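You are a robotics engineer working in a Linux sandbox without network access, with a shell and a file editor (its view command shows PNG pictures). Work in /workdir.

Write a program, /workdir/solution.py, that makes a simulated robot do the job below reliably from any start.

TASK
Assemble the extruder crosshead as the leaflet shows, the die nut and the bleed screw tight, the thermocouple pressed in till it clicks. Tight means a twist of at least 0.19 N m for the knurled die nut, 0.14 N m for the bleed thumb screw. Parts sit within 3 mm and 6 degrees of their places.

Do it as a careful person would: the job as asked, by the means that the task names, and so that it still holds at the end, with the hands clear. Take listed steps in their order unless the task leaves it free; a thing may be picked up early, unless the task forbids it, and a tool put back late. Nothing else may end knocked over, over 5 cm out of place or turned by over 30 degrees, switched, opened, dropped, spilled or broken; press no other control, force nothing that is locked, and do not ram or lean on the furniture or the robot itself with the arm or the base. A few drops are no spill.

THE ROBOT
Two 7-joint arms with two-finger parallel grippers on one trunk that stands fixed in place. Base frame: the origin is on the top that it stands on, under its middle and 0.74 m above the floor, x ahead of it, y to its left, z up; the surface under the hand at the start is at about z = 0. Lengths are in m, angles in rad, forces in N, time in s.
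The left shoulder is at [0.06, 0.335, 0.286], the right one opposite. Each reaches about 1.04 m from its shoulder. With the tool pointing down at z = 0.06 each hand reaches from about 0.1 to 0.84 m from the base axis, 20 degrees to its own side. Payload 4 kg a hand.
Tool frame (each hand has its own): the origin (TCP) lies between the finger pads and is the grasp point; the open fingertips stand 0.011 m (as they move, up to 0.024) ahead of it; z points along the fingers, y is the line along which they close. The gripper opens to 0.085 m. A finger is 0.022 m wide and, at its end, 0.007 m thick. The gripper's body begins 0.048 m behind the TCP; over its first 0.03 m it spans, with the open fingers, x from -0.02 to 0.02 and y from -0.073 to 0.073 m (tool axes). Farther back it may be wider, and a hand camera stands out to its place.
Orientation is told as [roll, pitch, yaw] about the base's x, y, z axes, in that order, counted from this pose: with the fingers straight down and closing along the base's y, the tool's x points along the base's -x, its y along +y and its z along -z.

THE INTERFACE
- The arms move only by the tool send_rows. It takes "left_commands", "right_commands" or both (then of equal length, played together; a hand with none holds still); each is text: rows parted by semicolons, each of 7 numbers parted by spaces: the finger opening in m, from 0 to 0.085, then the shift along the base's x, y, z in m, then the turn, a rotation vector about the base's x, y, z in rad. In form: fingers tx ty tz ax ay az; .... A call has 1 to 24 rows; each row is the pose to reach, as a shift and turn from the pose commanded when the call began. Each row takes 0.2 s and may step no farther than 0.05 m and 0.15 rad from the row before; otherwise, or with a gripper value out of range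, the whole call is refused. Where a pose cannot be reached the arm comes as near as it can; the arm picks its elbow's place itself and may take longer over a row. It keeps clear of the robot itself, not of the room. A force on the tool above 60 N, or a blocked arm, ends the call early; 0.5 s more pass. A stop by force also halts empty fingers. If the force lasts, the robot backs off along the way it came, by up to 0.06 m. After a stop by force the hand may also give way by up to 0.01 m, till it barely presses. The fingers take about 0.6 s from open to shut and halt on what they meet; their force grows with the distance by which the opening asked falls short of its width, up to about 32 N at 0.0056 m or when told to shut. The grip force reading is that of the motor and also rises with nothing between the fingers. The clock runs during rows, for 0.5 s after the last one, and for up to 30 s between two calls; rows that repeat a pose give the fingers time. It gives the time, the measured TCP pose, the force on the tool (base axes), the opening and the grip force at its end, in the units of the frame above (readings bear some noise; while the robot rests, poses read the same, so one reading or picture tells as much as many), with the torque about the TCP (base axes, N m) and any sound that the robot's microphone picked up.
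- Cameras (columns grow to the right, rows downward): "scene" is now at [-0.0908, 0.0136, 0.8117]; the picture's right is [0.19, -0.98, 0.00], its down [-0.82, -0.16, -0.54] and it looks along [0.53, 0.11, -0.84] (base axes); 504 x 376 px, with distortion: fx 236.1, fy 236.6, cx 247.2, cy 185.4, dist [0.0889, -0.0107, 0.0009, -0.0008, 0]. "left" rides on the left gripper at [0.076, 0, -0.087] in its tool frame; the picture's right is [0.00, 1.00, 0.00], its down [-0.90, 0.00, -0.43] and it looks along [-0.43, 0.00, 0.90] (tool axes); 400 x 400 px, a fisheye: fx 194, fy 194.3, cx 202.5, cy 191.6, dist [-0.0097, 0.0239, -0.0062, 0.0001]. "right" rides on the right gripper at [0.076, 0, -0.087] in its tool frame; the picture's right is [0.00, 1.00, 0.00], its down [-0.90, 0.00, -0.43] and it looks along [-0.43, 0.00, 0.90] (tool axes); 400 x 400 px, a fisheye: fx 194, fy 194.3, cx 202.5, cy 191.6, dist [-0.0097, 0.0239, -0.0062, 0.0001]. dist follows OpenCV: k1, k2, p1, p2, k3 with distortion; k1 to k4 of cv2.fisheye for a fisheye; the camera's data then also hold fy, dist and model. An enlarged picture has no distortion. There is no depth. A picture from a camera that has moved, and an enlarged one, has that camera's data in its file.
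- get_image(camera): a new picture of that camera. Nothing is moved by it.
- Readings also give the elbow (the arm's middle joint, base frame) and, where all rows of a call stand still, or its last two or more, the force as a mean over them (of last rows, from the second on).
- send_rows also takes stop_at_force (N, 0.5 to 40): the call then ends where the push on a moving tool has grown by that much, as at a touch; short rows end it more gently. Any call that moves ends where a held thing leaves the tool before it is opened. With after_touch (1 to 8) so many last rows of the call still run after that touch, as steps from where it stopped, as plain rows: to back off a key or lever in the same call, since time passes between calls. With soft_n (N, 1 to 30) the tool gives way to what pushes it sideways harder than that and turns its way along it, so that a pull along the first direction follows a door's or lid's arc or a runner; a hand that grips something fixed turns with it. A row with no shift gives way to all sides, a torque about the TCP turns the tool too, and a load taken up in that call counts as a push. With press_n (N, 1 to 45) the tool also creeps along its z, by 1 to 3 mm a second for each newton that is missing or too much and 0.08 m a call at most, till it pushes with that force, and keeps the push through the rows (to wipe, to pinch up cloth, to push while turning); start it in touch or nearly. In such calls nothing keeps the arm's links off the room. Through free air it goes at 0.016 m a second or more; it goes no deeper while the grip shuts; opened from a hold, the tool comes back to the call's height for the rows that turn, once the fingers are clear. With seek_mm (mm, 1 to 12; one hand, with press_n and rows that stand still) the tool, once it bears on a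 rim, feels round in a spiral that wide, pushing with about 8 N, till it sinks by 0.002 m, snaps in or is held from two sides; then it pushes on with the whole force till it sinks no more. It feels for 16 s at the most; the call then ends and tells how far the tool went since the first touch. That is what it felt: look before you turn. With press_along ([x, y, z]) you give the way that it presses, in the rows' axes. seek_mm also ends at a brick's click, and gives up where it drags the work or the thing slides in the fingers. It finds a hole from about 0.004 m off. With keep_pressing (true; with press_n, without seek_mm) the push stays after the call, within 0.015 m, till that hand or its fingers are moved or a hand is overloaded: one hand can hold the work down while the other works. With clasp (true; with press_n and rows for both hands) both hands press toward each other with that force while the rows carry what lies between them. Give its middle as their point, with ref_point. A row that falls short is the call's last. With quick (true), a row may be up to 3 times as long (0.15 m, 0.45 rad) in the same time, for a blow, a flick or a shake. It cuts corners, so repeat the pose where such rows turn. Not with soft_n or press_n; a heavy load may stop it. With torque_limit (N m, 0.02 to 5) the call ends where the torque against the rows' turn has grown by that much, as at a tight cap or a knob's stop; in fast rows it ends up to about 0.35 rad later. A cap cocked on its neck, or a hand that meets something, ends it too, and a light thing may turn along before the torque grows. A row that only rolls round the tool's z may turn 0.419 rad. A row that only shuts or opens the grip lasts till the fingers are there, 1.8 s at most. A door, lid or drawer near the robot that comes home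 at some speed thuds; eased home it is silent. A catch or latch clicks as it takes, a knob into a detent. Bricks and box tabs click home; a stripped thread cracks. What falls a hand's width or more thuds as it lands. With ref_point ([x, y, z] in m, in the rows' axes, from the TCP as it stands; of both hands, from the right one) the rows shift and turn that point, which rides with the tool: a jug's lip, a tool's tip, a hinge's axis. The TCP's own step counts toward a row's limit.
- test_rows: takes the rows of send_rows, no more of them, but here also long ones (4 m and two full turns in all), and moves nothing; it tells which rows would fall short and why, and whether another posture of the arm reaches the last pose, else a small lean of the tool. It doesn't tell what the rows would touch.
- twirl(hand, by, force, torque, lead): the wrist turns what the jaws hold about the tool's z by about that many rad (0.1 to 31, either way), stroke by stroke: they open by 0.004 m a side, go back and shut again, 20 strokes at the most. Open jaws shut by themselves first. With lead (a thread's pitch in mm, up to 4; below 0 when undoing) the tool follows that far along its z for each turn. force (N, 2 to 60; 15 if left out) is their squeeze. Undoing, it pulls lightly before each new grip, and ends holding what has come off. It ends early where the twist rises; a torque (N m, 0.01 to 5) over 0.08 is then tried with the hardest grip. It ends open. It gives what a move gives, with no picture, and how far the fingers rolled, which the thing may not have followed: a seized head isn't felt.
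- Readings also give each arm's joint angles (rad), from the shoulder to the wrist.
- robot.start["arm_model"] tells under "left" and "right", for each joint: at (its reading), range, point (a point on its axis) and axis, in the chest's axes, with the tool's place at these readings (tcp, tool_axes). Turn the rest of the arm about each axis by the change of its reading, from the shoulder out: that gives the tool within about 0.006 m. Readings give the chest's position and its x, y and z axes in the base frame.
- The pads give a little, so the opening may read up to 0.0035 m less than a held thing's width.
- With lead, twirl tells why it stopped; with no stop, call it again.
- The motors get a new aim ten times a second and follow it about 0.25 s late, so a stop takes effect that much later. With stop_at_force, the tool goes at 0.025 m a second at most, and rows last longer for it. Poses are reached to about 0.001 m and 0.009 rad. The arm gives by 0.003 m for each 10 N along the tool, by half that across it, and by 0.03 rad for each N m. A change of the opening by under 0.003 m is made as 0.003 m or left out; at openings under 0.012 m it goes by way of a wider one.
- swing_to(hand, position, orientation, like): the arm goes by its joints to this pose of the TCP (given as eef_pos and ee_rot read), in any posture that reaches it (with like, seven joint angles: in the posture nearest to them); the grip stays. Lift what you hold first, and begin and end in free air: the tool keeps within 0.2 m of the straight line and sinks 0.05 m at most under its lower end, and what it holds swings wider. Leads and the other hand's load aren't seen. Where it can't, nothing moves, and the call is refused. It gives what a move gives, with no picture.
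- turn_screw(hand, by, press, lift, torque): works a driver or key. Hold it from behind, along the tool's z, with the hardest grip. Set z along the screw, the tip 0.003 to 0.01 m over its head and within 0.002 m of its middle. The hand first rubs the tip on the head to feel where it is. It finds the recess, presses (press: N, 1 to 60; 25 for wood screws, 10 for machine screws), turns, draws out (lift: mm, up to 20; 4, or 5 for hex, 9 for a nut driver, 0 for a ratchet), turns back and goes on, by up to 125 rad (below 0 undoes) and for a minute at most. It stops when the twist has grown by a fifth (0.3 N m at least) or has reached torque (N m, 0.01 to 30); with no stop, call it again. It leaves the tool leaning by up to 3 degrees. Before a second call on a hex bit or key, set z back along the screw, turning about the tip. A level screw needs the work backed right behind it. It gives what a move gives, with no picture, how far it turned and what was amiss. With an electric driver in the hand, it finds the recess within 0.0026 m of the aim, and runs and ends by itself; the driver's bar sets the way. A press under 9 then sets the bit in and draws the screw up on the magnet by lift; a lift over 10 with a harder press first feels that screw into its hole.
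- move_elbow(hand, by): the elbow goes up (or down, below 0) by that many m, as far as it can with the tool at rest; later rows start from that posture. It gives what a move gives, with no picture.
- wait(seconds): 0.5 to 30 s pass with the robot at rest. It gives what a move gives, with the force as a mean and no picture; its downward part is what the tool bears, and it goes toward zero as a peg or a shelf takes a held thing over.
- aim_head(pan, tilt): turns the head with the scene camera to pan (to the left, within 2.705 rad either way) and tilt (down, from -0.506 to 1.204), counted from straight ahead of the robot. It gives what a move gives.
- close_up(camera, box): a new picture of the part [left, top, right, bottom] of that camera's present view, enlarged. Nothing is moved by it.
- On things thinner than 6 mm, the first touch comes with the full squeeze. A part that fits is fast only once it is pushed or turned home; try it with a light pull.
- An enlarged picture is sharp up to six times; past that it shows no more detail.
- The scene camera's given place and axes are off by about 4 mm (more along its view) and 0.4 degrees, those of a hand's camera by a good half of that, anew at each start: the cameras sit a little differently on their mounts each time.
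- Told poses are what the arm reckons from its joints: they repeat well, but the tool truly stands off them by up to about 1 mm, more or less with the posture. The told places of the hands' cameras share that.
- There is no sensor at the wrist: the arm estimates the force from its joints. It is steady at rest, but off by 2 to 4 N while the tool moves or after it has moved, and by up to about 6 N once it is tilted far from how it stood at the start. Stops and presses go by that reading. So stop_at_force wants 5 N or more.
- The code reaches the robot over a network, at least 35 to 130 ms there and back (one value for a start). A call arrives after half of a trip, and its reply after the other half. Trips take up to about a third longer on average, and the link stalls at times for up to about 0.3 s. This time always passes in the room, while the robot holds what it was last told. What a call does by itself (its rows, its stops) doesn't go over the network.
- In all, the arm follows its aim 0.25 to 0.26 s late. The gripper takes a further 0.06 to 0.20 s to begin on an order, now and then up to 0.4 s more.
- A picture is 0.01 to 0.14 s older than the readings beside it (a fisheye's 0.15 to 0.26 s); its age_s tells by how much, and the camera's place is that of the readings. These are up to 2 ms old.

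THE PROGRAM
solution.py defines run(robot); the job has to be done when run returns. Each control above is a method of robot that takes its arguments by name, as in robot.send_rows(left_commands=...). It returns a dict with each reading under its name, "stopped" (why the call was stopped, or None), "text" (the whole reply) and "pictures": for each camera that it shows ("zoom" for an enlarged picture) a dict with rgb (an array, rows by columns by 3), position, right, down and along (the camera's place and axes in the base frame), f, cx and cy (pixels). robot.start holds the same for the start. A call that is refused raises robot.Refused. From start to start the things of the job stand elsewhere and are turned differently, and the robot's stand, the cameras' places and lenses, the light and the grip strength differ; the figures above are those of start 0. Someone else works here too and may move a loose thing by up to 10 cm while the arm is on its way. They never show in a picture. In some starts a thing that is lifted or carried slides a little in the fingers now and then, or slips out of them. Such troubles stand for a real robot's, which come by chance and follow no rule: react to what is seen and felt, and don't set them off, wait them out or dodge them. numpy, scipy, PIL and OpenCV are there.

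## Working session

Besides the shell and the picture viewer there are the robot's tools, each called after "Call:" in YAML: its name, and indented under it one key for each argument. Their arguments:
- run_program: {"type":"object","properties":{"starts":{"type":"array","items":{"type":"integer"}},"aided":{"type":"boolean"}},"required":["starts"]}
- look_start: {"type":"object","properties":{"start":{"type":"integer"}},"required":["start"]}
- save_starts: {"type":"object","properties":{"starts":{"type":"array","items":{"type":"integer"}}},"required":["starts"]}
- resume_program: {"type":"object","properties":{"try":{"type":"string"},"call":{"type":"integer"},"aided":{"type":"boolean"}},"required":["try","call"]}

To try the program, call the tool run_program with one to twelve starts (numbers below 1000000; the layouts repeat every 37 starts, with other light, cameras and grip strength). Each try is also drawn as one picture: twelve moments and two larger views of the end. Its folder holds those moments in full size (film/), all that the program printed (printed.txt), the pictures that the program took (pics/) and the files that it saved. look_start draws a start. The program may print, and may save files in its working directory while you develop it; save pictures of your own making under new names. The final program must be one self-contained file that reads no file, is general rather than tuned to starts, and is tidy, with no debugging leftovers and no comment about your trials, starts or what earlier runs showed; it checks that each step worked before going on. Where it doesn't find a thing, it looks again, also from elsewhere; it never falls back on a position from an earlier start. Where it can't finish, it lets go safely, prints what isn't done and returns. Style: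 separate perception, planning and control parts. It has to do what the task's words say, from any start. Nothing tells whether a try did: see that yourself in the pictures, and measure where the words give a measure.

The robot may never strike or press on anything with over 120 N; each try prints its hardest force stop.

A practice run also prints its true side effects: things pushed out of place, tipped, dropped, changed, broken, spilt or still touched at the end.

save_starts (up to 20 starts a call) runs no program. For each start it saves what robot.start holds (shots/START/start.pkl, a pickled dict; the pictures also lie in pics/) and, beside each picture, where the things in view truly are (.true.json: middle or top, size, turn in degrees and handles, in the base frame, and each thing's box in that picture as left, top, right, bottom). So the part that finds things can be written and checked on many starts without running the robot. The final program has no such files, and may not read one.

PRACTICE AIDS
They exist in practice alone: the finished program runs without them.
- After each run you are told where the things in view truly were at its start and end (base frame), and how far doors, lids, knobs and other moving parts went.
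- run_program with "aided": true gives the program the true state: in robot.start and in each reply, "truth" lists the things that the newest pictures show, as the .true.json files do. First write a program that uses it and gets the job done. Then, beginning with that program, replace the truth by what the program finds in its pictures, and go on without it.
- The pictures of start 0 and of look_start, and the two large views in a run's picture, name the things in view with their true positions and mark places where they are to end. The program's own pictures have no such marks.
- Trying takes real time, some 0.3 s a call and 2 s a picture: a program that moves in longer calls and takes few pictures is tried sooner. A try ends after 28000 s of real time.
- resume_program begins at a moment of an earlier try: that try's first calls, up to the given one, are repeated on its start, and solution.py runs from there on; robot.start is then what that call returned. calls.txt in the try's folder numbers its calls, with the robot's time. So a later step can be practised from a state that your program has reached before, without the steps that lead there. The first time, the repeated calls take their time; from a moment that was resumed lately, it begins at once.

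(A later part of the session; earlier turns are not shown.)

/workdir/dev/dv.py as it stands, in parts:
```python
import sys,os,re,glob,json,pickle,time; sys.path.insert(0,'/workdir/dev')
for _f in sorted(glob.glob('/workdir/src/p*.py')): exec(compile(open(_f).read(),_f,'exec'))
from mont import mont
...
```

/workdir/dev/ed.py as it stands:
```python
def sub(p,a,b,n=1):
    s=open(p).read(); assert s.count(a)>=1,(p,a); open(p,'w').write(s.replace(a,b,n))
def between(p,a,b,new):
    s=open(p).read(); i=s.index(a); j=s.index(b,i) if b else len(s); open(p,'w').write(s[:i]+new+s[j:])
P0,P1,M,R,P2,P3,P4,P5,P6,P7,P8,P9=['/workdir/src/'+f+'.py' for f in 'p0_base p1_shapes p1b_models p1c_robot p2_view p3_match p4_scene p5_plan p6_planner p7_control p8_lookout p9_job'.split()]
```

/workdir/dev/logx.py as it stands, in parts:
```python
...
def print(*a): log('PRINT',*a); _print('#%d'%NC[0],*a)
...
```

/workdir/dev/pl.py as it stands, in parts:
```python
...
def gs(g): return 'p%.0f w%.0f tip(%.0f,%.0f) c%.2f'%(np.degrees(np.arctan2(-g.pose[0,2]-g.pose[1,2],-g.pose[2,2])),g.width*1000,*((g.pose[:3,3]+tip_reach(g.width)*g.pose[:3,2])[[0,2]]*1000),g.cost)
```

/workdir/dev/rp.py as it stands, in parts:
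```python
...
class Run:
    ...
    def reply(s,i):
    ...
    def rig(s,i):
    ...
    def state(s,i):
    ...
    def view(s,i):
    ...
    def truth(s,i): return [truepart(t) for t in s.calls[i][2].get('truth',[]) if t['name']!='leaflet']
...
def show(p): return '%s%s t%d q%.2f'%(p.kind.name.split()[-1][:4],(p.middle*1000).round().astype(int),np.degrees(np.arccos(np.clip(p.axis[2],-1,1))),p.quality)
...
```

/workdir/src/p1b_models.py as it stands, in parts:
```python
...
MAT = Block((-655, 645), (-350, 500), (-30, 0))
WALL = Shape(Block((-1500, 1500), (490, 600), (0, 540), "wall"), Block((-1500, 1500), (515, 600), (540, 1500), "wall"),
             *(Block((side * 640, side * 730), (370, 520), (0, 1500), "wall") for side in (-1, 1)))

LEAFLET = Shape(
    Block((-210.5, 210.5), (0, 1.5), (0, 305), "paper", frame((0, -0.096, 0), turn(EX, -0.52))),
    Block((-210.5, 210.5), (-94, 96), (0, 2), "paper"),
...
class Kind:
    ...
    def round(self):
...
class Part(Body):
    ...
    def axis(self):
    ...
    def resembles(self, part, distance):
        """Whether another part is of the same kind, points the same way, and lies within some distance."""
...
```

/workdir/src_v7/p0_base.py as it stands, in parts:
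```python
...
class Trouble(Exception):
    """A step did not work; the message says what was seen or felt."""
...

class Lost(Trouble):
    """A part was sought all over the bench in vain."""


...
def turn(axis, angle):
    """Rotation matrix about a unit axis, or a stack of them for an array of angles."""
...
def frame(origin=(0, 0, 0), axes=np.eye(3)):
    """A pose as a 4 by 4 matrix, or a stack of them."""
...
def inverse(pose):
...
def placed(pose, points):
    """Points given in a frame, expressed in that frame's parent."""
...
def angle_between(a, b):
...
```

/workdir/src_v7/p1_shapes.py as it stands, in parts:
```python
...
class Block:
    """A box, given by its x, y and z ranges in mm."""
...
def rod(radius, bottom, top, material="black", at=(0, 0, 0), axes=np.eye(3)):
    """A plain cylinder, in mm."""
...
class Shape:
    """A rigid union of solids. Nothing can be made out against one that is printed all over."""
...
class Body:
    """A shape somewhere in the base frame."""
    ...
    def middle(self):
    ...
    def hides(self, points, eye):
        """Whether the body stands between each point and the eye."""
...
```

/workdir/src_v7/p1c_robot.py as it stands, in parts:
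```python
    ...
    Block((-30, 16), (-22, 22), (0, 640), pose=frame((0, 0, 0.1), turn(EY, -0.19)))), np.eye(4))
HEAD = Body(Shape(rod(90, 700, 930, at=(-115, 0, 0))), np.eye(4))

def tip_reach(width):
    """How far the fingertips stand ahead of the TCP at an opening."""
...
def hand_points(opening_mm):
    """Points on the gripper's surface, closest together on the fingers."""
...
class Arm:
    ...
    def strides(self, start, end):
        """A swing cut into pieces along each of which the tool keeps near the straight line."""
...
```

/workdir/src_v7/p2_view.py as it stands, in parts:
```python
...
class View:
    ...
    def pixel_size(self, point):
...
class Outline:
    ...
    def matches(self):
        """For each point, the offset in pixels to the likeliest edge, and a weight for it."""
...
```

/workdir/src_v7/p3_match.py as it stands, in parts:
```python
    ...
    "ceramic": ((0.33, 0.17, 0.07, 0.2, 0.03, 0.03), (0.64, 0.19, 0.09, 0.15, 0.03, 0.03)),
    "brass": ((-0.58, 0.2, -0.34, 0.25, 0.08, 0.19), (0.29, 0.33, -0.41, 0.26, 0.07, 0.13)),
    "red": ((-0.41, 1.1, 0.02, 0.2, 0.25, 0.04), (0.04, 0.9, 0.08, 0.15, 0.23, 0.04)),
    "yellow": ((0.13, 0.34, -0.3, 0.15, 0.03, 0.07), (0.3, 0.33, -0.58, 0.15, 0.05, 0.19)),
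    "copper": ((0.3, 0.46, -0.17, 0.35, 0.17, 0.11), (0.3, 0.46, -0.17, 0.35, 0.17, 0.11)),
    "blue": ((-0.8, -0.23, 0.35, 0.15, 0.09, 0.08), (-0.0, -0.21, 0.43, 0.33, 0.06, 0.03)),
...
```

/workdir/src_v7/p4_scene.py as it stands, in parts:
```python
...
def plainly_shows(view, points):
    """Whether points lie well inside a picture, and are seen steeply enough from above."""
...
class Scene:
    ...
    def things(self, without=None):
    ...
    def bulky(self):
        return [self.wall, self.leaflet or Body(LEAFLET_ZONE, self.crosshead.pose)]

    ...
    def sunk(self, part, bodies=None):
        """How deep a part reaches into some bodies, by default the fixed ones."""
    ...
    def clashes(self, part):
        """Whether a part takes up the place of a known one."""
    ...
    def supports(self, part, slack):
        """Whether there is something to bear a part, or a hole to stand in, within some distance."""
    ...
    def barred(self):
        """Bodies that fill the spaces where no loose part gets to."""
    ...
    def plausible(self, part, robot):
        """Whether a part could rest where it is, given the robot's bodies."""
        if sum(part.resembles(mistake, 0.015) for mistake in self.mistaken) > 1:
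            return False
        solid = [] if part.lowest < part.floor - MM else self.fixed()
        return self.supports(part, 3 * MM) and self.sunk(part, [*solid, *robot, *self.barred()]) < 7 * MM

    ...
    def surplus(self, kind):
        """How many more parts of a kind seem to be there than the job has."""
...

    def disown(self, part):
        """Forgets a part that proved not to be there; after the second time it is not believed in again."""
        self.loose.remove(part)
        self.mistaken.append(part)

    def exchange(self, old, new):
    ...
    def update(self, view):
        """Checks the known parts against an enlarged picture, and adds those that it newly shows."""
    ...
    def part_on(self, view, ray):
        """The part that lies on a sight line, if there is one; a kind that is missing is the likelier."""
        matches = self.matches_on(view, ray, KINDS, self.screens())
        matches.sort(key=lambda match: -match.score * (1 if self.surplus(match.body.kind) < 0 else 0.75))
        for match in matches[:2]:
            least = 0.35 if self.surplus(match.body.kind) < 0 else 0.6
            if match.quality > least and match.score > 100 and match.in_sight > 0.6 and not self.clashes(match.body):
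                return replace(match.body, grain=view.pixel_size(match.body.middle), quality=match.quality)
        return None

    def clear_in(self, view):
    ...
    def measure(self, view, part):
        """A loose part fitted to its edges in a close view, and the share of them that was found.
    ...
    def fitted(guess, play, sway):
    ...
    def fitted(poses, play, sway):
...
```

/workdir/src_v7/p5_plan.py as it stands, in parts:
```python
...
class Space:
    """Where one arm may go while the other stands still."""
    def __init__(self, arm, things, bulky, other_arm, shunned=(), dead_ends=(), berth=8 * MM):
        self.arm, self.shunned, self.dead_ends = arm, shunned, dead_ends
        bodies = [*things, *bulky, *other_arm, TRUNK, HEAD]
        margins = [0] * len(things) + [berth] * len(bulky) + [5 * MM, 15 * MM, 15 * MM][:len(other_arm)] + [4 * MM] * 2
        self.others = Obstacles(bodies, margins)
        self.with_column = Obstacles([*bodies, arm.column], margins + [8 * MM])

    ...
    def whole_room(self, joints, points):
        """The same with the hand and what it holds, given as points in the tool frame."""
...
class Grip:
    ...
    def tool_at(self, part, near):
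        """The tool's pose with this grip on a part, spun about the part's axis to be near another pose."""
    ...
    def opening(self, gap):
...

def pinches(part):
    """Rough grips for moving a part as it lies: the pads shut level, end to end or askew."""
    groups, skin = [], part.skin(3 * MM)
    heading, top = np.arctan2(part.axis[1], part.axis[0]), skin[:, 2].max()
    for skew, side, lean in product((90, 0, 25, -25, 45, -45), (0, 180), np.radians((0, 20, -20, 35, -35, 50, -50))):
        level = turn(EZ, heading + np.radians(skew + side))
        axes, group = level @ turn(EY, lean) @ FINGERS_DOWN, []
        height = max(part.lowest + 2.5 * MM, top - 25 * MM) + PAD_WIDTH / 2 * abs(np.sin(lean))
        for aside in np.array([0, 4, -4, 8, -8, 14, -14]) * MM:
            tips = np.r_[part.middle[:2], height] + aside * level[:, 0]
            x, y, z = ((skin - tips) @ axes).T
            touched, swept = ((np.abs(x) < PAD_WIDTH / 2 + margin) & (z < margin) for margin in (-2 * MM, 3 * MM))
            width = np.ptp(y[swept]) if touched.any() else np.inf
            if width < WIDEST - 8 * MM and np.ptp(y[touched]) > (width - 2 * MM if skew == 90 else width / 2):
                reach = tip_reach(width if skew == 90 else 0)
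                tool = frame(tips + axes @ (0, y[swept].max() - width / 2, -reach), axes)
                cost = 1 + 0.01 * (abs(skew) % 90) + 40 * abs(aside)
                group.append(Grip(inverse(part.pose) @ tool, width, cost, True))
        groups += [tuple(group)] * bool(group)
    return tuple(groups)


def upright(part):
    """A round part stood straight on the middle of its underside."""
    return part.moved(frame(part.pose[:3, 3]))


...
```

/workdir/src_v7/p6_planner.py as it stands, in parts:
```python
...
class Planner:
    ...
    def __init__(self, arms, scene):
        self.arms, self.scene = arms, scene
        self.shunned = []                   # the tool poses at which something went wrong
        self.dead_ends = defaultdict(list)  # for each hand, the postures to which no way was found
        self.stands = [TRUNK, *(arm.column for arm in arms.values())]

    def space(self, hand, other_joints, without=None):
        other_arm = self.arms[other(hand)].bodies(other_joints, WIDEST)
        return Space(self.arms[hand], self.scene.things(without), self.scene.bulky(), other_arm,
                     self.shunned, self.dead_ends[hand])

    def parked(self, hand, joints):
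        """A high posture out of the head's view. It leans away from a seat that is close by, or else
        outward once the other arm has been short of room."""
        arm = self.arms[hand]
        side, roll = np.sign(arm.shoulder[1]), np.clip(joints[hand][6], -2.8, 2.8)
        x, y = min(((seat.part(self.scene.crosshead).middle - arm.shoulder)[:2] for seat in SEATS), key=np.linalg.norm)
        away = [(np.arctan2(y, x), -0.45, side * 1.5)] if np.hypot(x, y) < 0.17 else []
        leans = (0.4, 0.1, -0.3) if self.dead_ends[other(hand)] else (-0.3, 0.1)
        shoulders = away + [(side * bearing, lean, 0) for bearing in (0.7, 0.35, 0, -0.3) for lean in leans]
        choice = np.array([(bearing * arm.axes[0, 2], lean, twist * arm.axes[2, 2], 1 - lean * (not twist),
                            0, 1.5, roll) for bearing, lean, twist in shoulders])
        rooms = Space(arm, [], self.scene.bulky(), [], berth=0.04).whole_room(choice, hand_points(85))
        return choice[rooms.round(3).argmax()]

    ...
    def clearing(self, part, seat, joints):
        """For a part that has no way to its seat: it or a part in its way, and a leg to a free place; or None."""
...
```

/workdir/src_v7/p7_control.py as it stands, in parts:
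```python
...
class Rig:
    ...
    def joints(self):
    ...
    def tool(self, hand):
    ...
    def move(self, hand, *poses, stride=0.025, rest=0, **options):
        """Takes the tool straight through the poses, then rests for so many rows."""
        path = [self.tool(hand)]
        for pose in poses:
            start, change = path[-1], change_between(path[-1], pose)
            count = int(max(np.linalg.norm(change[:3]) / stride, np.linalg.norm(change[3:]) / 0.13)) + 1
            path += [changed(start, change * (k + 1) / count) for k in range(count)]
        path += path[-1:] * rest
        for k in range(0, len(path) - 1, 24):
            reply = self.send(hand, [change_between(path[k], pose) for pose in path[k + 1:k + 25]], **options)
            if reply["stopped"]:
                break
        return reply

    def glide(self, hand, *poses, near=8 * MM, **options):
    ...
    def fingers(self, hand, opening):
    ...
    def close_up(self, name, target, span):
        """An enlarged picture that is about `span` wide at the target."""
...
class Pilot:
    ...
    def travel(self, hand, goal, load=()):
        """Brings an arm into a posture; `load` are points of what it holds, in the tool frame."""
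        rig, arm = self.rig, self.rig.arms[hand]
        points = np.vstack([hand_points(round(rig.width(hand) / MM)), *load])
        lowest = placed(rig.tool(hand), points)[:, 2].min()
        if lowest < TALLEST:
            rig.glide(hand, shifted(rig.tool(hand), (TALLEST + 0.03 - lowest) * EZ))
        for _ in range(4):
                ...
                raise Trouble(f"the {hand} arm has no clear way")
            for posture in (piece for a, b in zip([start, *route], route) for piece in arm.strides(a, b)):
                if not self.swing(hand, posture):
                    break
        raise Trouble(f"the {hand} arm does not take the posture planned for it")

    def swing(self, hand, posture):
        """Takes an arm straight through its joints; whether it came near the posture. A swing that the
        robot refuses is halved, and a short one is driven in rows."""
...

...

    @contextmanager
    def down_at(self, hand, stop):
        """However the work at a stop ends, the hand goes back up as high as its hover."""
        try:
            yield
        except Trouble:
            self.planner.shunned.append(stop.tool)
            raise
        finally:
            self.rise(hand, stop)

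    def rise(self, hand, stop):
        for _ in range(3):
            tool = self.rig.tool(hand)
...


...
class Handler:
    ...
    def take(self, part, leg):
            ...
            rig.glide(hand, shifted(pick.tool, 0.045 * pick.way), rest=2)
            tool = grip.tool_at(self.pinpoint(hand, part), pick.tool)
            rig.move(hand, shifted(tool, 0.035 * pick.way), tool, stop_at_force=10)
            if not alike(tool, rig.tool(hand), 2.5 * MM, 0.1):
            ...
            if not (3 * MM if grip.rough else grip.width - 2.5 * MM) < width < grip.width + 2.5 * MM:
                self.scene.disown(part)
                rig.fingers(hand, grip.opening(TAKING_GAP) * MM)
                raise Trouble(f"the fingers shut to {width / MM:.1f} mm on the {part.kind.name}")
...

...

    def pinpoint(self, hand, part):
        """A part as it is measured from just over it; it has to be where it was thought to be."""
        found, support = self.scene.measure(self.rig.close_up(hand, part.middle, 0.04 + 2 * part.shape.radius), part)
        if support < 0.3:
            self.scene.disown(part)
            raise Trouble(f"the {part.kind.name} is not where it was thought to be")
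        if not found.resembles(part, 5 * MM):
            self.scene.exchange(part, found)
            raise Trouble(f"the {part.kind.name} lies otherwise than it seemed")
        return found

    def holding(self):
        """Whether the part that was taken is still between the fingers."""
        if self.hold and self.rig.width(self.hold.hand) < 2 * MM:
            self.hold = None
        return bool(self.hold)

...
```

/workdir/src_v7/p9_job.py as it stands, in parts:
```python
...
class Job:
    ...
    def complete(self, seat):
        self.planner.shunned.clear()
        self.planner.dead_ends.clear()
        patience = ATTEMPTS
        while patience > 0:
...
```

```bash
cd /workdir/dev; export OMP_NUM_THREADS=1 OPENBLAS_NUM_THREADS=1; sed -i "s#glob.glob('/workdir/src/p\*.py')#glob.glob(os.environ.get('SRC','/workdir/src')+'/p*.py')#" dv.py; python3 - <<'E'
from ed import *
between(M,'WALL = Shape(','\nLEAFLET = ','''WALL = Shape(Block((-1500, 1500), (490, 600), (0, 540), "wall"), Block((-1500, 1500), (515, 600), (0, 1500), "wall"))
NEXT_BENCHES = Shape(*(Block((side * 760, side * 1500), (-350, 490), (0, 300), "wall") for side in (-1, 1)))
''')
sub(P4,'''        return [self.wall, self.leaflet or Body(LEAFLET_ZONE, self.crosshead.pose)]''','''        pose = self.crosshead.pose
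        return [self.wall, Body(NEXT_BENCHES, pose), self.leaflet or Body(LEAFLET_ZONE, pose)]''')
sub(P3,'''"brass": ((-0.58, 0.2, -0.34, 0.25, 0.08, 0.19), (0.29, 0.33, -0.41, 0.26, 0.07, 0.13)),''','''"brass": ((-0.53, 0.23, -0.4, 0.32, 0.1, 0.2), (0.45, 0.33, -0.4, 0.3, 0.07, 0.16)),''')
sub(P3,'''"yellow": ((0.13, 0.34, -0.3, 0.15, 0.03, 0.07), (0.3, 0.33, -0.58, 0.15, 0.05, 0.19)),''','''"yellow": ((-0.15, 0.35, -0.62, 0.33, 0.05, 0.3), (0.29, 0.37, -0.72, 0.17, 0.04, 0.25)),''')
sub(P3,'''"copper": ((0.3, 0.46, -0.17, 0.35, 0.17, 0.11), (0.3, 0.46, -0.17, 0.35, 0.17, 0.11)),''','''"copper": ((-0.75, 0.5, -0.35, 0.4, 0.16, 0.15), (0.27, 0.58, -0.26, 0.42, 0.18, 0.13)),''')
sub(P4,'''        return self.supports(part, 3 * MM) and self.sunk(part, [*solid, *robot, *self.barred()]) < 7 * MM''','''        return (self.supports(part, 3 * MM) and self.sunk(part, [*solid, *self.barred()]) < 7 * MM
                and self.sunk(part, robot) < 10 * MM)''')
sub(P4,'''        for match in matches[:2]:
            least = 0.35 if self.surplus(match.body.kind) < 0 else 0.6
            if match.quality > least and match.score > 100 and match.in_sight > 0.6 and not self.clashes(match.body):
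                return replace(match.body, grain=view.pixel_size(match.body.middle), quality=match.quality)
        return None''','''        for match in matches[:2]:
            least = 0.35 if self.surplus(match.body.kind) < 0 else 0.6
            if match.quality > least and match.score > 100 and not self.clashes(match.body):
                part = replace(match.body, grain=view.pixel_size(match.body.middle), quality=match.quality)
                return part if match.in_sight > (0.5 if match.quality > 1.5 else 0.6) else None
        return None''')
E
grep -n "class Block" -A14 ../src/p1_shapes.py
cat > t101.py <<'E'
"""identification benchmark: survey replays + hand views, against the truth"""
from rp import *
from collections import Counter
C=Counter(); E=defaultdict(list)
def judge(tag,found,T,v=None):
    for p in found:
        near=min(T,key=lambda t:np.linalg.norm(t.middle-p.middle),default=None); d=np.linalg.norm(near.middle-p.middle) if near else 9
        if d>.03: k='phantom'
        elif near.kind is not p.kind: k='kind'
        elif angle_between(near.axis,p.axis)>.4: k='flip' if angle_between(near.axis,p.axis)>2.7 else 'rest'
        else: k='ok'; E[tag[0],p.kind.name].append(d)
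        C[tag[0],k]+=1
        if k not in('ok','flip'): print(' ',*tag,k,show(p),near and d<.05 and show(near),flush=True)
    for t in T:
        if not any(np.linalg.norm(t.middle-p.middle)<.03 for p in found) and (v is None or plainly_shows(v,t.middle)): C[tag[0],'missed']+=1; print(' ',*tag,'missed',show(t),flush=True)
for d in sorted(glob.glob('/workdir/runs/%s_start*'%sys.argv[1])):
    n=os.path.basename(d)
    if n=='016_start19': continue
    r=Run(n); cs=[i for i,c in enumerate(r.calls) if c[0]=='close_up']; sv=[i for i in cs if r.calls[i][1]['camera']=='scene'][1:]
    sv=[i for k,i in enumerate(sv) if i-sv[0]==k]; sc=r.state(sv[0])[0]; sc.loose=[]; T={}
    for i in sv:
        v=r.view(i); sc.update(v)
        for t in r.truth(i): T[t.kind,tuple(t.middle.round(2))]=t
    judge(('head',n),sc.loose,list(T.values()))
    hv=[i for i in cs if r.calls[i][1]['camera']!='scene' and r.calls[i][1]['box'][2]-r.calls[i][1]['box'][0]>215 and i>sv[-1]]
    for i in hv[1::6][:3]:
        sc=r.state(i)[0]; sc.loose=[]; v=r.view(i); sc.update(v)
        T=[t for t in r.truth(i) if t.lowest<.03 and sc.sunk(t)<.02 and not any(np.linalg.norm(t.middle-f.middle)<.006 for f in sc.fitted.values())]
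        judge(('hand',n,i),sc.loose,T,v)
print(sorted(C.items())); print({k[0]+' '+k[1][-5:]:round(1000*np.mean(e),1) for k,e in sorted(E.items())})
E
(SRC=/workdir/src_v7 python3 t101.py 016 > /tmp/id_old.txt 2>&1; python3 t101.py 016 > /tmp/id_new.txt 2>&1) &
sleep 570; cat /tmp/id_old.txt
```

```text
11:class Block:
12-    """A box, given by its x, y and z ranges in mm."""
13-
14-    def __init__(self, x, y, z, material="black", pose=np.eye(4)):
15-        ranges = np.array([x, y, z], float) * MM
16-        self.pose = pose @ frame(ranges.mean(1))
17-        self.half = np.abs(ranges[:, 1] - ranges[:, 0]) / 2
18-        self.radius = np.linalg.norm(self.half)
19-        self.material = MATERIALS.index(material)
20-
21-    def distance(self, points):
22-        x, y, z = (np.abs(points) - self.half).T
23-        outside = np.sqrt(np.maximum(x, 0) ** 2 + np.maximum(y, 0) ** 2 + np.maximum(z, 0) ** 2)
24-        return outside + np.minimum(np.maximum(np.maximum(x, y), z), 0)
25-
  head 016_start123 missed cart[ 218 -506   34] t0 q0.00
  head 016_start123 missed scre[ 85 -18  16] t0 q0.00
  hand 016_start123 74 missed heat[133 -12  33] t0 q0.00
  head 016_start17 missed ring[ 210 -455    5] t0 q0.00
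  hand 016_start17 72 missed heat[ 75 245  33] t0 q0.00
  hand 016_start17 231 rest ther[452 291   8] t92 q1.30 ther[452 289   8] t92 q0.00
  head 016_start20 kind die[109  22  10] t103 q1.54 ther[107  22   8] t92 q0.00
  head 016_start20 missed die[ 256 -569    9] t0 q0.00
  head 016_start20 missed nut[ 149 -421   32] t0 q0.00
  hand 016_start20 73 missed heat[237 -12  33] t0 q0.00
  hand 016_start20 73 missed heat[44 65 33] t0 q0.00
  hand 016_start20 73 missed heat[ 400 -118   33] t0 q0.00
  hand 016_start20 203 missed ring[ 288 -419    5] t0 q0.00
  hand 016_start20 203 missed nut[ 149 -421   32] t0 q0.00
  head 016_start22 missed slid[246 521  37] t0 q0.00
  hand 016_start22 208 missed tip[319 -38  20] t0 q0.00
  hand 016_start22 208 missed ring[ 237 -203    5] t0 q0.00
  hand 016_start22 208 missed nut[ 334 -149   32] t0 q0.00
  hand 016_start22 361 missed cup[  72 -226   17] t0 q0.00
  hand 016_start22 361 missed die[ 297 -374    9] t0 q0.00
  hand 016_start22 361 missed ring[ 237 -203    5] t0 q0.00
  head 016_start23 missed heat[184 132  33] t0 q0.00
  head 016_start23 missed ring[ 151 -349    5] t0 q0.00
  hand 016_start23 72 missed heat[184 132  33] t0 q0.00
  hand 016_start23 72 missed scre[145 148  16] t0 q0.00
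  hand 016_start23 151 missed heat[184 132  33] t0 q0.00
  hand 016_start23 151 missed tip[194  33  20] t0 q0.00
  hand 016_start23 199 missed ther[319 384   8] t92 q0.00
  head 016_start24 rest ring[  20 -181   18] t90 q0.91 ring[  12 -180    5] t0 q0.00
  head 016_start24 rest ring[   1 -177   18] t90 q0.80 ring[  12 -180    5] t0 q0.00
  head 016_start24 missed heat[184 251  33] t0 q0.00
  hand 016_start24 72 missed heat[168 302  33] t0 q0.00
  hand 016_start24 72 missed slid[125 226  37] t0 q0.00
  hand 016_start24 72 missed tip[210 141  20] t0 q0.00
  hand 016_start24 72 missed scre[137 -25  16] t0 q0.00
  hand 016_start24 163 phantom heat[392 -68   8] t87 q2.18 False
  hand 016_start24 347 missed ring[  12 -180    5] t0 q0.00
  head 016_start25 phantom cart[-10 408  15] t90 q1.19 False
  hand 016_start25 62 missed cart[480 -84  34] t0 q0.00
  hand 016_start25 62 missed cup[372 -14  17] t0 q0.00
  hand 016_start25 354 missed ring[163  73   5] t0 q0.00
  hand 016_start26 65 kind die[173  10  10] t103 q1.33 slid[169   8  37] t0 q0.00
  hand 016_start26 65 missed heat[330 315  33] t0 q0.00
  hand 016_start26 65 missed scre[290 393  16] t0 q0.00
  head 016_start27 rest die[332 -91  10] t103 q1.60 die[332 -94   9] t0 q0.00
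  head 016_start27 missed cart[ 178 -480   34] t0 q0.00
  hand 016_start27 74 missed heat[271 390  33] t0 q0.00
  hand 016_start27 74 missed tip[178 353  20] t0 q0.00
  hand 016_start30 68 kind tip[ 66 133   8] t88 q2.06 ther[ 45 147   8] t92 q0.00
  hand 016_start30 68 kind die[ 53 156   9] t180 q1.12 ther[ 45 147   8] t92 q0.00
  hand 016_start30 159 rest ther[ 97 226   8] t92 q0.89 ther[ 96 225   8] t92 q0.00
  hand 016_start32 60 missed heat[560 515  33] t0 q0.00
  hand 016_start32 60 missed scre[465 486  16] t0 q0.00
  hand 016_start32 164 missed tip[495 201   8] t84 q0.00
  hand 016_start32 337 missed cup[283 290  17] t0 q0.00
  hand 016_start32 337 missed die[137  12   9] t0 q0.00
  hand 016_start32 337 missed nut[158  99  32] t0 q0.00
[(('hand', 'flip'), 6), (('hand', 'kind'), 3), (('hand', 'missed'), 36), (('hand', 'ok'), 74), (('hand', 'phantom'), 1), (('hand', 'rest'), 2), (('head', 'flip'), 4), (('head', 'kind'), 1), (('head', 'missed'), 10), (('head', 'ok'), 125), (('head', 'phantom'), 1), (('head', 'rest'), 3)]
{'hand screw': np.float64(1.5), 'hand eater': np.float64(1.1), 'hand e cup': np.float64(0.8), 'hand e nut': np.float64(1.9), 'hand n die': np.float64(0.9), 'hand ridge': np.float64(1.9), 'hand e tip': np.float64(1.6), 'hand slide': np.float64(1.2), 'hand ouple': np.float64(1.5), 'hand  ring': np.float64(4.2), 'head screw': np.float64(1.6), 'head eater': np.float64(1.5), 'head e cup': np.float64(0.9), 'head e nut': np.float64(1.2), 'head n die': np.float64(1.4), 'head ridge': np.float64(1.0), 'head e tip': np.float64(1.3), 'head slide': np.float64(2.5), 'head ouple': np.float64(2.0), 'head  ring': np.float64(1.9)}
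```

```bash
cd /workdir/dev; sleep 200; pgrep -fa t101; grep -v missed /tmp/id_new.txt
```

```text
  head 016_start123 phantom cart[ 132 -334   34] t180 q1.16 die[ 156 -356    9] t0 q0.00
  hand 016_start17 231 rest ther[452 291   8] t92 q1.88 ther[452 289   8] t92 q0.00
  hand 016_start24 163 phantom heat[392 -68   8] t87 q2.19 False
  head 016_start25 rest scre[ 761 -126   13] t90 q1.41 scre[ 757 -124   16] t0 q0.00
  head 016_start25 phantom cart[-10 408  15] t90 q1.19 False
  head 016_start26 rest scre[299 400  10] t65 q2.17 scre[290 393  16] t0 q0.00
  hand 016_start26 65 kind die[173  10  10] t103 q1.33 slid[169   8  37] t0 q0.00
  hand 016_start30 159 rest ther[ 97 226   8] t92 q2.07 ther[ 96 225   8] t92 q0.00
{'hand screw': np.float64(1.3), 'hand eater': np.float64(1.2), 'hand e cup': np.float64(0.8), 'hand e nut': np.float64(2.1), 'hand n die': np.float64(0.9), 'hand ridge': np.float64(1.9), 'hand e tip': np.float64(1.4), 'hand slide': np.float64(1.2), 'hand ouple': np.float64(1.5), 'hand  ring': np.float64(1.0), 'head screw': np.float64(1.0), 'head eater': np.float64(1.5), 'head e cup': np.float64(0.9), 'head e nut': np.float64(1.2), 'head n die': np.float64(1.5), 'head ridge': np.float64(1.0), 'head e tip': np.float64(1.4), 'head slide': np.float64(2.6), 'head ouple': np.float64(2.0), 'head  ring': np.float64(1.2)}
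```

```bash
cd /workdir/dev; export OMP_NUM_THREADS=1 OPENBLAS_NUM_THREADS=1; tail -2 /tmp/id_new.txt | head -1; diff <(grep missed /tmp/id_old.txt | grep -v "^\[") <(grep missed /tmp/id_new.txt| grep -v "^\["); rm -rf /tmp/vA /tmp/vB; cp -r ../src /tmp/vA; cp -r ../src /tmp/vB; python3 - <<'E'
from ed import *
sub('/tmp/vB/p3_match.py','''"brass": ((-0.53, 0.23, -0.4, 0.32, 0.1, 0.2), (0.45, 0.33, -0.4, 0.3, 0.07, 0.16)),''','''"brass": ((-0.58, 0.2, -0.34, 0.25, 0.08, 0.19), (0.29, 0.33, -0.41, 0.26, 0.07, 0.13)),''')
E
(SRC=/tmp/vB python3 t101.py '01[56]' > /tmp/id_B.txt 2>&1; SRC=/tmp/vA python3 t101.py 015 > /tmp/id_A.txt 2>&1) > /dev/null 2>&1 &
python3 - <<'E'
from ed import *
# blocked swings
sub(P0,'''class Lost(Trouble):''','''class Bump(Trouble):
    """An arm met something on its way."""


class Lost(Trouble):''')
sub(P7,'''        if reply["stopped"]:
            raise Trouble(f"the {hand} arm was stopped on its way: {reply['stopped']}")
        return True''','''        if reply["stopped"]:
            trouble = Trouble if "left the tool" in reply["stopped"] else Bump
            raise trouble(f"the {hand} arm was stopped on its way: {reply['stopped']}")
        return True''')
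sub(P7,'''            for posture in (piece for a, b in zip([start, *route], route) for piece in arm.strides(a, b)):
                if not self.swing(hand, posture):
                    break
''','''            for posture in (piece for a, b in zip([start, *route], route) for piece in arm.strides(a, b)):
                with self.backing_off(hand):
                    if not self.swing(hand, posture):
                        break
''')
sub(P7,'''    def swing(self, hand, posture):
        """Takes an arm straight through its joints; whether it came near''','''    @contextmanager
    def backing_off(self, hand):
        """If the arm meets something, it goes back, and later routes keep away from that place."""
        start = self.rig.joints[hand]
        try:
            yield
        except Bump:
            self.planner.bumps.append(Body(BUMP, self.rig.tool(hand)))
            self.swing(hand, start)
            raise

    def swing(self, hand, posture):
        """Takes an arm straight through its joints; whether it came near''')
sub(R,'''HEAD = Body(''','''BUMP = Shape(rod(35, -160, -40))     # what stands for an unknown obstacle, in the frame of the hand that met it
HEAD = Body(''')
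sub(P6,'''        self.stands = [''','''        self.bumps = []                     # the places where an arm met something unknown
        self.stands = [''')
sub(P6,'''        return Space(self.arms[hand], self.scene.things(without), self.scene.bulky(), other_arm,
                     self.shunned''','''        return Space(self.arms[hand], self.scene.things(without), self.scene.bulky() + self.bumps, other_arm,
                     self.shunned''')
sub(P6,'''        rooms = Space(arm, [], self.scene.bulky(), [], berth=0.04).whole_room(choice, hand_points(85))''','''        rooms = Space(arm, [], self.scene.bulky() + self.bumps, [], berth=0.04).whole_room(choice, hand_points(85))''')
sub(P6,'''    def space(self, hand, other_joints''','''    def forget_mishaps(self):
        for record in (self.shunned, self.dead_ends, self.bumps):
            record.clear()

    def space(self, hand, other_joints''')
sub(P9,'''        self.planner.shunned.clear()
        self.planner.dead_ends.clear()
''','''        self.planner.forget_mishaps()
''')
E
grep -n "def rod" -A6 ../src/p1_shapes.py; sed -n 75,168p ../src/p2_view.py
```

```text
[(('hand', 'flip'), 6), (('hand', 'kind'), 1), (('hand', 'missed'), 36), (('hand', 'ok'), 75), (('hand', 'phantom'), 1), (('hand', 'rest'), 2), (('head', 'flip'), 4), (('head', 'missed'), 11), (('head', 'ok'), 125), (('head', 'phantom'), 2), (('head', 'rest'), 2)]
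1a2
>   head 016_start123 missed die[ 156 -356    9] t0 q0.00
16d16
<   hand 016_start22 208 missed nut[ 334 -149   32] t0 q0.00
28c28
<   hand 016_start24 72 missed heat[168 302  33] t0 q0.00
---
>   hand 016_start24 72 missed heat[184 251  33] t0 q0.00
40a41
>   hand 016_start27 342 missed ring[  97 -245    5] t0 q0.00
125:def rod(radius, bottom, top, material="black", at=(0, 0, 0), axes=np.eye(3)):
126-    """A plain cylinder, in mm."""
127-    outline = [material, (0, bottom), (radius, bottom), (radius, top), (0, top)]
128-    return Lathed(outline, frame(np.array(at) * MM, axes))
129-
130-
131-def spot(radius, at, material="hole", axes=np.eye(3)):
        self.reach = max(2.5, reach / grain)
        world = placed(body.pose, points)
        keep = np.flatnonzero(view.shows(view.project(world), 4))
        for screen in (body, *view.robot, *screens):
            keep = keep[~screen.hides(world[keep], view.eye)]
        self.view, self.body, self.points, self.grain = view, body, points[keep], grain
        self.pixels = view.project(world[keep])
        along = unit(view.project(placed(body.pose, self.points + 1e-4 * directions[keep])) - self.pixels)
        self.normals = along[:, ::-1] * (1, -1)
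        self.steps = np.arange(-np.ceil(self.reach) - 2, np.ceil(self.reach) + 2.1, 0.5)
        self.contrast = np.zeros((len(keep), len(self.steps)))
        if len(keep):
            across = self.pixels[:, None] + self.steps[:, None] * self.normals[:, None]
            colours = np.sqrt(sum(sample(view.smooth, across + k * along[:, None]) for k in (-1.5, 0, 1.5)) / 3 + 8)
            self.contrast[:, 1:-1] = np.linalg.norm(colours[:, 2:] - colours[:, :-2], axis=2)

    def matches(self):
        """For each point, the offset in pixels to the likeliest edge, and a weight for it."""
        before, here, after = self.contrast[:, :-2], self.contrast[:, 1:-1], self.contrast[:, 2:]
        steps, rows = self.steps[1:-1], np.arange(len(here))
        peak = (here >= before) & (here > after) & (np.abs(steps) <= self.reach)
        strength = peak * here ** 2 / (here ** 2 + 0.35 ** 2)
        best = (strength * np.exp(-(steps / self.reach) ** 2)).argmax(1)
        a, b, c = before[rows, best], here[rows, best], after[rows, best]
        return steps[best] + 0.25 * (c - a) / np.maximum(2 * b - a - c, 1e-6), strength[rows, best]

    def agreement(self, poses, blur):
        """For each of many nearby poses of the body, how well its edges lie on those of the picture."""
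        if not len(self.points):
            return np.zeros(len(poses))
        colours = np.sqrt(self.view.smooth + 8)
        gx, gy = (cv2.Sobel(colours, cv2.CV_32F, dx, 1 - dx) / 8 for dx in (1, 0))
        slopes = np.dstack([dot(gx, gx), 2 * dot(gx, gy), dot(gy, gy)])
        slopes = cv2.GaussianBlur(slopes / (slopes[..., :1] + slopes[..., 2:] + 0.3 ** 2), (0, 0), blur / self.grain)
        few = slice(None, None, len(self.points) // 300 + 1)
        nx, ny = self.normals[few].T
        found = sample(slopes, self.view.project(placed(poses, self.points[few])))
        return dot(found, np.c_[nx * nx, nx * ny, ny * ny]).mean(1)

    def found(self):
        """Whether each point lies on an edge of the picture."""
        offsets, weights = self.matches()
        return (np.abs(offsets) < max(1.3, 0.3 * MM / self.grain)) & (weights > 0.2)


def evidence(view, body, screens):
    """How strongly a view's edges speak for a body: the more of them are found and the fewer missed."""
    found = Outline(view, body, screens, 0).found()
    return found.sum() ** 2 / max(len(found), 12)


def fit_edges(arrange, spread, screens=(), reaches=(2, 1.5, 1, 0.5, 0.3), start=0.0):
    """Least-squares fit of models to the edges in pictures, within `reaches` (mm) that narrow.

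    `arrange(x)` gives a list of (view, camera pose, body) for the unknowns x, which are expected
    within `spread` of zero. Returns x and the share of the edges that were found."""
    spread = np.asarray(spread, float)
    x = np.zeros(len(spread)) + start

    def outlines(reach):
        for view, pose, _ in arrange(x):
            view.pose = pose
        return [Outline(view, body, screens, reach) for view, _, body in arrange(x)]

    def across(lines, x):
        return np.concatenate([((view.project(placed(body.pose, line.points), pose) - line.pixels)
                                * line.normals).sum(1) for line, (view, pose, body) in zip(lines, arrange(x))])

    for reach in reaches:
        lines = outlines(reach * MM)
        offsets, weights = map(np.concatenate, zip(*(line.matches() for line in lines)))
        scale = np.concatenate([np.full(len(line.points), max(0.5, line.reach / 4)) for line in lines])
        slopes = np.stack([across(lines, x + 0.01 * step) for step in np.diag(spread)], 1) / 0.01
        change = np.zeros(len(x))
        for _ in range(6):
            trust = 0.1 * weights / (scale ** 2 + (offsets - slopes @ change) ** 2) / (
                1 + ((offsets - slopes @ change) / (3 * scale)) ** 2)
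            weighed = slopes.T * trust
            change = np.linalg.solve(weighed @ slopes + np.eye(len(x)), weighed @ offsets - x / spread)
        x = x + change * spread
    found = np.concatenate([line.found() for line in outlines(0)])
    return x, found.sum() / max(len(found), 12)


def fit_body(view, body, screens, spread, reaches=(2, 1.5, 1, 0.5, 0.3), about=None):
    """A body moved onto its edges in one view, and the share of them that was found. The spread is
    that of its shift along and turn about the axes of `about`: by default upright at its middle."""
    about = frame(body.middle) if about is None else about

    def arrange(x):
        return [(view, view.pose, body.moved(nudged(about, x) @ inverse(about) @ body.pose))]

    x, support = fit_edges(arrange, spread, screens, reaches)
    return arrange(x)[0][2], support
```

```bash
cd /workdir/dev; export OMP_NUM_THREADS=1 OPENBLAS_NUM_THREADS=1; python3 - <<'E'
from ed import *
sub(P7,'''            tool = grip.tool_at(self.pinpoint(hand, part), pick.tool)
''','''            found, support = self.pinpoint(hand, part)
            tool = grip.tool_at(found, pick.tool)
''')
sub(P7,'''                self.scene.disown(part)
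                rig.fingers(hand, grip.opening(TAKING_GAP) * MM)''','''                self.scene.disown(part, mistaken=support < 0.7)
                rig.fingers(hand, grip.opening(TAKING_GAP) * MM)''')
between(P7,'    def pinpoint(','    def holding(','''    def pinpoint(self, hand, part):
        """A part as it is measured from just over it, and the share of its edges that was found. It has
        to be where it was thought to be, unless the trunk is in the camera's way."""
        view = self.rig.close_up(hand, part.middle, 0.04 + 2 * part.shape.radius)
        found, support = self.scene.measure(view, part)
        if support < 0.3 and TRUNK.hides(part.middle[None], view.eye)[0]:
            return part, support
        if support < 0.3:
            self.scene.disown(part)
            raise Trouble(f"the {part.kind.name} is not where it was thought to be")
        if not found.resembles(part, 5 * MM):
            self.scene.exchange(part, found)
            raise Trouble(f"the {part.kind.name} lies otherwise than it seemed")
        return found, support

''')
sub(P4,'''    def disown(self, part):
        """Forgets a part that proved not to be there; after the second time it is not believed in again."""
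        self.loose.remove(part)
        self.mistaken.append(part)
''','''    def disown(self, part, mistaken=True):
        """Forgets a part that could not be taken; one that was twice mistaken is not believed in again."""
        self.loose.remove(part)
        self.mistaken += [part] * bool(mistaken)
''')
# pinches: deeper bite
between(P5,'def pinches(part):','def upright(','''def pinches(part):
    """Rough grips for moving a part as it lies: the pads shut level, end to end or askew. It counts
    against one if the pads barely reach the places where the part is widest."""
    groups, skin = [], part.skin(2 * MM)
    heading, top = np.arctan2(part.axis[1], part.axis[0]), skin[:, 2].max()
    for skew, side, lean in product((90, 0, 25, -25, 45, -45), (0, 180), np.radians((0, 20, -20, 35, -35, 50, -50))):
        level = turn(EZ, heading + np.radians(skew + side))
        axes, group = level @ turn(EY, lean) @ FINGERS_DOWN, []
        height = max(part.lowest + 1.8 * MM, top - 25 * MM) + PAD_WIDTH / 2 * abs(np.sin(lean))
        for aside in np.array([0, 3, -3, 6, -6, 9, -9, 14, -14]) * MM:
            tips = np.r_[part.middle[:2], height] + aside * level[:, 0]
            x, y, z = ((skin - tips) @ axes).T
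            inset = np.minimum(PAD_WIDTH / 2 - np.abs(x), -z)
            touched, swept = inset > 2 * MM, inset > -3 * MM
            width = np.ptp(y[swept]) if touched.any() else np.inf
            if width < WIDEST - 8 * MM and np.ptp(y[touched]) > (width - MM if skew == 90 else width / 2):
                middle, reach = y[swept].max() - width / 2, tip_reach(width if skew == 90 else 0)
                bite = inset[np.abs(y - middle) > width / 2 - 0.3 * MM].max() if skew == 90 else np.inf
                cost = 1 + 0.01 * (abs(skew) % 90) + 40 * abs(aside) + 600 * max(0, 6 * MM - bite)
                group.append(Grip(inverse(part.pose) @ frame(tips + axes @ (0, middle, -reach), axes), width, cost, True))
        groups += [tuple(group)] * bool(group)
    return tuple(groups)


''')
sub(P5,'[:len(other_arm)] + [4 * MM] * 2','[:len(other_arm)] + [2 * MM] * 2')
E
awk 'length>120' ../src/*.py; cat > t102.py <<'E'
from rp import *
r=Run('016_start27'); sc,pl,J=r.state(498); sc.loose=[p for p in sc.loose if p.kind is not RING]
for pos in ((50,-39),(52,-39),(49,-41),(63,0),(20,60),(45,45)):
    p=Part(RING.shape,frame((pos[0]*MM,pos[1]*MM,0)),RING,quality=1); sc.loose.append(p); t=time.process_time()
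    leg=pl.leg(p,SEATS[-2],J) or (pl.clearing(p,SEATS[-2],J) or (0,None))[1]
    if leg:
        g=leg.grip; tool=leg.pick.tool; tip=placed(tool,tip_reach(g.width)*EZ); c=placed(tool,np.array([(x,0,tip_reach(g.width)) for x in(-.011,.011)]))
        print(pos,leg.hand,gs(g),g.rough,'cost %.1f'%leg.cost,'tip',((tip-p.middle*(1,1,0))*1000).round(1),'corners z',(c[:,2]*1000).round(1),'r',(np.hypot(*c[:,:2].T)*1000-np.hypot(*pos)).round(1),'%.0fs'%(time.process_time()-t))
    else: print(pos,None)
    sc.loose.remove(p)
E
python3 t102.py
```

```text
                group.append(Grip(inverse(part.pose) @ frame(tips + axes @ (0, middle, -reach), axes), width, cost, True))
(50, -39) left p20 w36 tip(6,7) c1.24 True cost 2.8 tip [ 4.5 -4.5  6.7] corners z [10.5  2.9] r [-3.9 16.7] 2s
(52, -39) left p20 w36 tip(0,7) c1.00 True cost 2.7 tip [ 0.3 -0.3  6.7] corners z [10.5  2.9] r [-9.8 10.7] 1s
(49, -41) left p20 w36 tip(6,7) c1.24 True cost 2.8 tip [ 4.5 -4.5  6.7] corners z [10.5  2.9] r [-3.9 16.7] 5s
(63, 0) left p35 w36 tip(1,9) c1.00 True cost 3.8 tip [0.7 0.  9.1] corners z [ 2.8 15.4] r [ 9.7 -8.3] 14s
(20, 60) right p20 w36 tip(6,7) c1.24 True cost 3.9 tip [3.2 5.6 6.7] corners z [10.5  2.9] r [-3.8 16.5] 6s
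(45, 45) right p60 w36 tip(-7,11) c0.95 False cost 9.0 tip [-4.9 -4.9 11. ] corners z [ 1.5 20.5] r [ -1.4 -12.4] 2s
```

```bash
cd /workdir/dev; export OMP_NUM_THREADS=1 OPENBLAS_NUM_THREADS=1; python3 - <<'E'
from ed import *
sub(P5,'''    for skew, side, lean in product((90, 0, 25, -25, 45, -45), (0, 180), np.radians((0, 20, -20, 35, -35, 50, -50))):
        level = turn(EZ, heading + np.radians(skew + side))
''','''    standing = part.kind.round and abs(part.axis[2]) > 0.99
    bearings = [(90, 0)] if standing else product((90, 0, 25, -25, 45, -45), (0, 180))
    for (skew, side), lean in product(bearings, np.radians((0, 20, -20, 35, -35, 50, -50))):
        level = turn(EZ, heading + np.radians(skew + side))
''')
sub(P5,'''                group.append(Grip(inverse(part.pose) @ frame(tips + axes @ (0, middle, -reach), axes), width, cost, True))''','''                tool = frame(tips + axes @ (0, middle, -reach), axes)
                group.append(Grip(inverse(part.pose) @ tool, width, cost, True))''')
E
python3 t102.py
```

```text
(50, -39) left p-20 w36 tip(0,6) c3.30 True cost 5.3 tip [ 2.1 -2.1  5.6] corners z [9.3 1.8] r [-7.3 13.3] 2s
(52, -39) left p-20 w36 tip(0,6) c2.56 True cost 4.6 tip [0.  0.  5.6] corners z [9.3 1.8] r [-10.2  10.2] 2s
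(49, -41) left p-20 w36 tip(0,6) c3.30 True cost 5.4 tip [ 2.1 -2.1  5.6] corners z [9.3 1.8] r [-7.3 13.3] 1s
(63, 0) left p35 w36 tip(0,8) c2.72 True cost 6.1 tip [-3.  -0.   8.1] corners z [ 1.8 14.4] r [  6. -12.] 1s
(20, 60) None
(45, 45) right p60 w36 tip(-7,11) c0.95 False cost 9.0 tip [-4.9 -4.9 11. ] corners z [ 1.5 20.5] r [ -1.4 -12.4] 2s
```

```bash
sleep 420; pgrep -fa t101; echo B; grep -v missed /tmp/id_B.txt | grep -v "^{"; tail -2 /tmp/id_B.txt | head -1; echo A; grep -v missed /tmp/id_A.txt| grep -v "^{"
```

```text
B
  hand 015_start11 176 phantom cart[354   2  34] t180 q1.24 nut[358 -29  32] t0 q0.00
  hand 015_start16 72 kind tip[297 101  20] t0 q0.87 ther[318 111   8] t92 q0.00
  hand 015_start31 161 rest ther[265  54   8] t92 q1.74 ther[267  53   8] t92 q0.00
  hand 015_start31 253 rest scre[647 -43  13] t90 q1.90 scre[647 -44  13] t90 q0.00
  hand 015_start72 137 phantom cup[191 226  43] t90 q1.34 False
  hand 015_start72 137 rest scre[308 237  13] t90 q1.22 scre[308 235  16] t180 q0.00
  hand 015_start72 137 phantom slid[205 384  31] t86 q0.96 False
  hand 015_start72 137 phantom die[226 255  34] t103 q1.31 False
  head 015_start86 phantom heat[ 22 377   8] t87 q2.01 False
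  hand 015_start88 74 rest scre[158  45  10] t65 q1.46 scre[164  43  16] t180 q0.00
  hand 015_start88 218 rest ther[340  15   8] t92 q2.22 ther[339  17   8] t92 q0.00
  head 016_start123 phantom cart[ 132 -334   34] t180 q1.16 die[ 156 -356    9] t0 q0.00
  hand 016_start17 231 rest ther[452 291   8] t92 q1.88 ther[452 289   8] t92 q0.00
  hand 016_start23 151 missed tip[194  33  20] t0 q0.00
A
grep: /tmp/id_A.txt: No such file or directory
```

```bash
pgrep -fa t101; echo B; grep -v missed /tmp/id_B.txt | grep -v "^{" | tail -8; tail -2 /tmp/id_B.txt | head -1; echo A; cat /tmp/id_A.txt 2>/dev/null | grep -v " missed " | grep -v "^{"; cd /workdir; diff -r src_v7 src | grep -c "^[<>]"; awk 'length>120' src/*.py
```

```text
B
  hand 015_start88 74 rest scre[158  45  10] t65 q1.46 scre[164  43  16] t180 q0.00
  hand 015_start88 218 rest ther[340  15   8] t92 q2.22 ther[339  17   8] t92 q0.00
  head 016_start123 phantom cart[ 132 -334   34] t180 q1.16 die[ 156 -356    9] t0 q0.00
  hand 016_start17 231 rest ther[452 291   8] t92 q1.88 ther[452 289   8] t92 q0.00
  hand 016_start24 163 phantom heat[392 -68   8] t87 q2.18 False
  head 016_start25 phantom cart[-10 408  15] t90 q1.19 False
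  hand 016_start26 65 kind die[173  10  10] t103 q1.33 slid[169   8  37] t0 q0.00
  hand 016_start30 159 rest ther[ 97 226   8] t92 q2.07 ther[ 96 225   8] t92 q0.00
[(('hand', 'flip'), 13), (('hand', 'kind'), 2), (('hand', 'missed'), 77), (('hand', 'ok'), 171), (('hand', 'phantom'), 5), (('hand', 'rest'), 7), (('head', 'flip'), 6), (('head', 'missed'), 27), (('head', 'ok'), 264), (('head', 'phantom'), 3)]
A
  hand 015_start11 176 phantom cart[354   2  34] t180 q1.24 nut[358 -29  32] t0 q0.00
  hand 015_start16 72 kind tip[297 101  20] t0 q0.65 ther[318 111   8] t92 q0.00
  hand 015_start31 161 rest ther[265  54   8] t92 q1.74 ther[267  53   8] t92 q0.00
  hand 015_start31 253 rest scre[647 -43  13] t90 q2.07 scre[647 -44  13] t90 q0.00
  head 015_start72 rest scre[310 237  10] t65 q1.84 scre[308 235  16] t180 q0.00
  hand 015_start72 137 phantom cup[191 226  43] t90 q1.34 False
  hand 015_start72 137 rest scre[309 236  13] t90 q1.62 scre[308 235  16] t180 q0.00
  hand 015_start72 137 phantom slid[205 384  31] t86 q0.98 False
  hand 015_start72 137 phantom die[226 255  34] t103 q1.31 False
  head 015_start86 phantom heat[ 22 377   8] t87 q2.01 False
  hand 015_start88 218 rest ther[340  15   8] t92 q2.22 ther[339  17   8] t92 q0.00
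[(('hand', 'flip'), 7), (('hand', 'kind'), 1), (('hand', 'missed'), 42), (('hand', 'ok'), 96), (('hand', 'phantom'), 4), (('hand', 'rest'), 4), (('head', 'flip'), 1), (('head', 'missed'), 16), (('head', 'ok'), 137), (('head', 'phantom'), 1), (('head', 'rest'), 1)]
105
```

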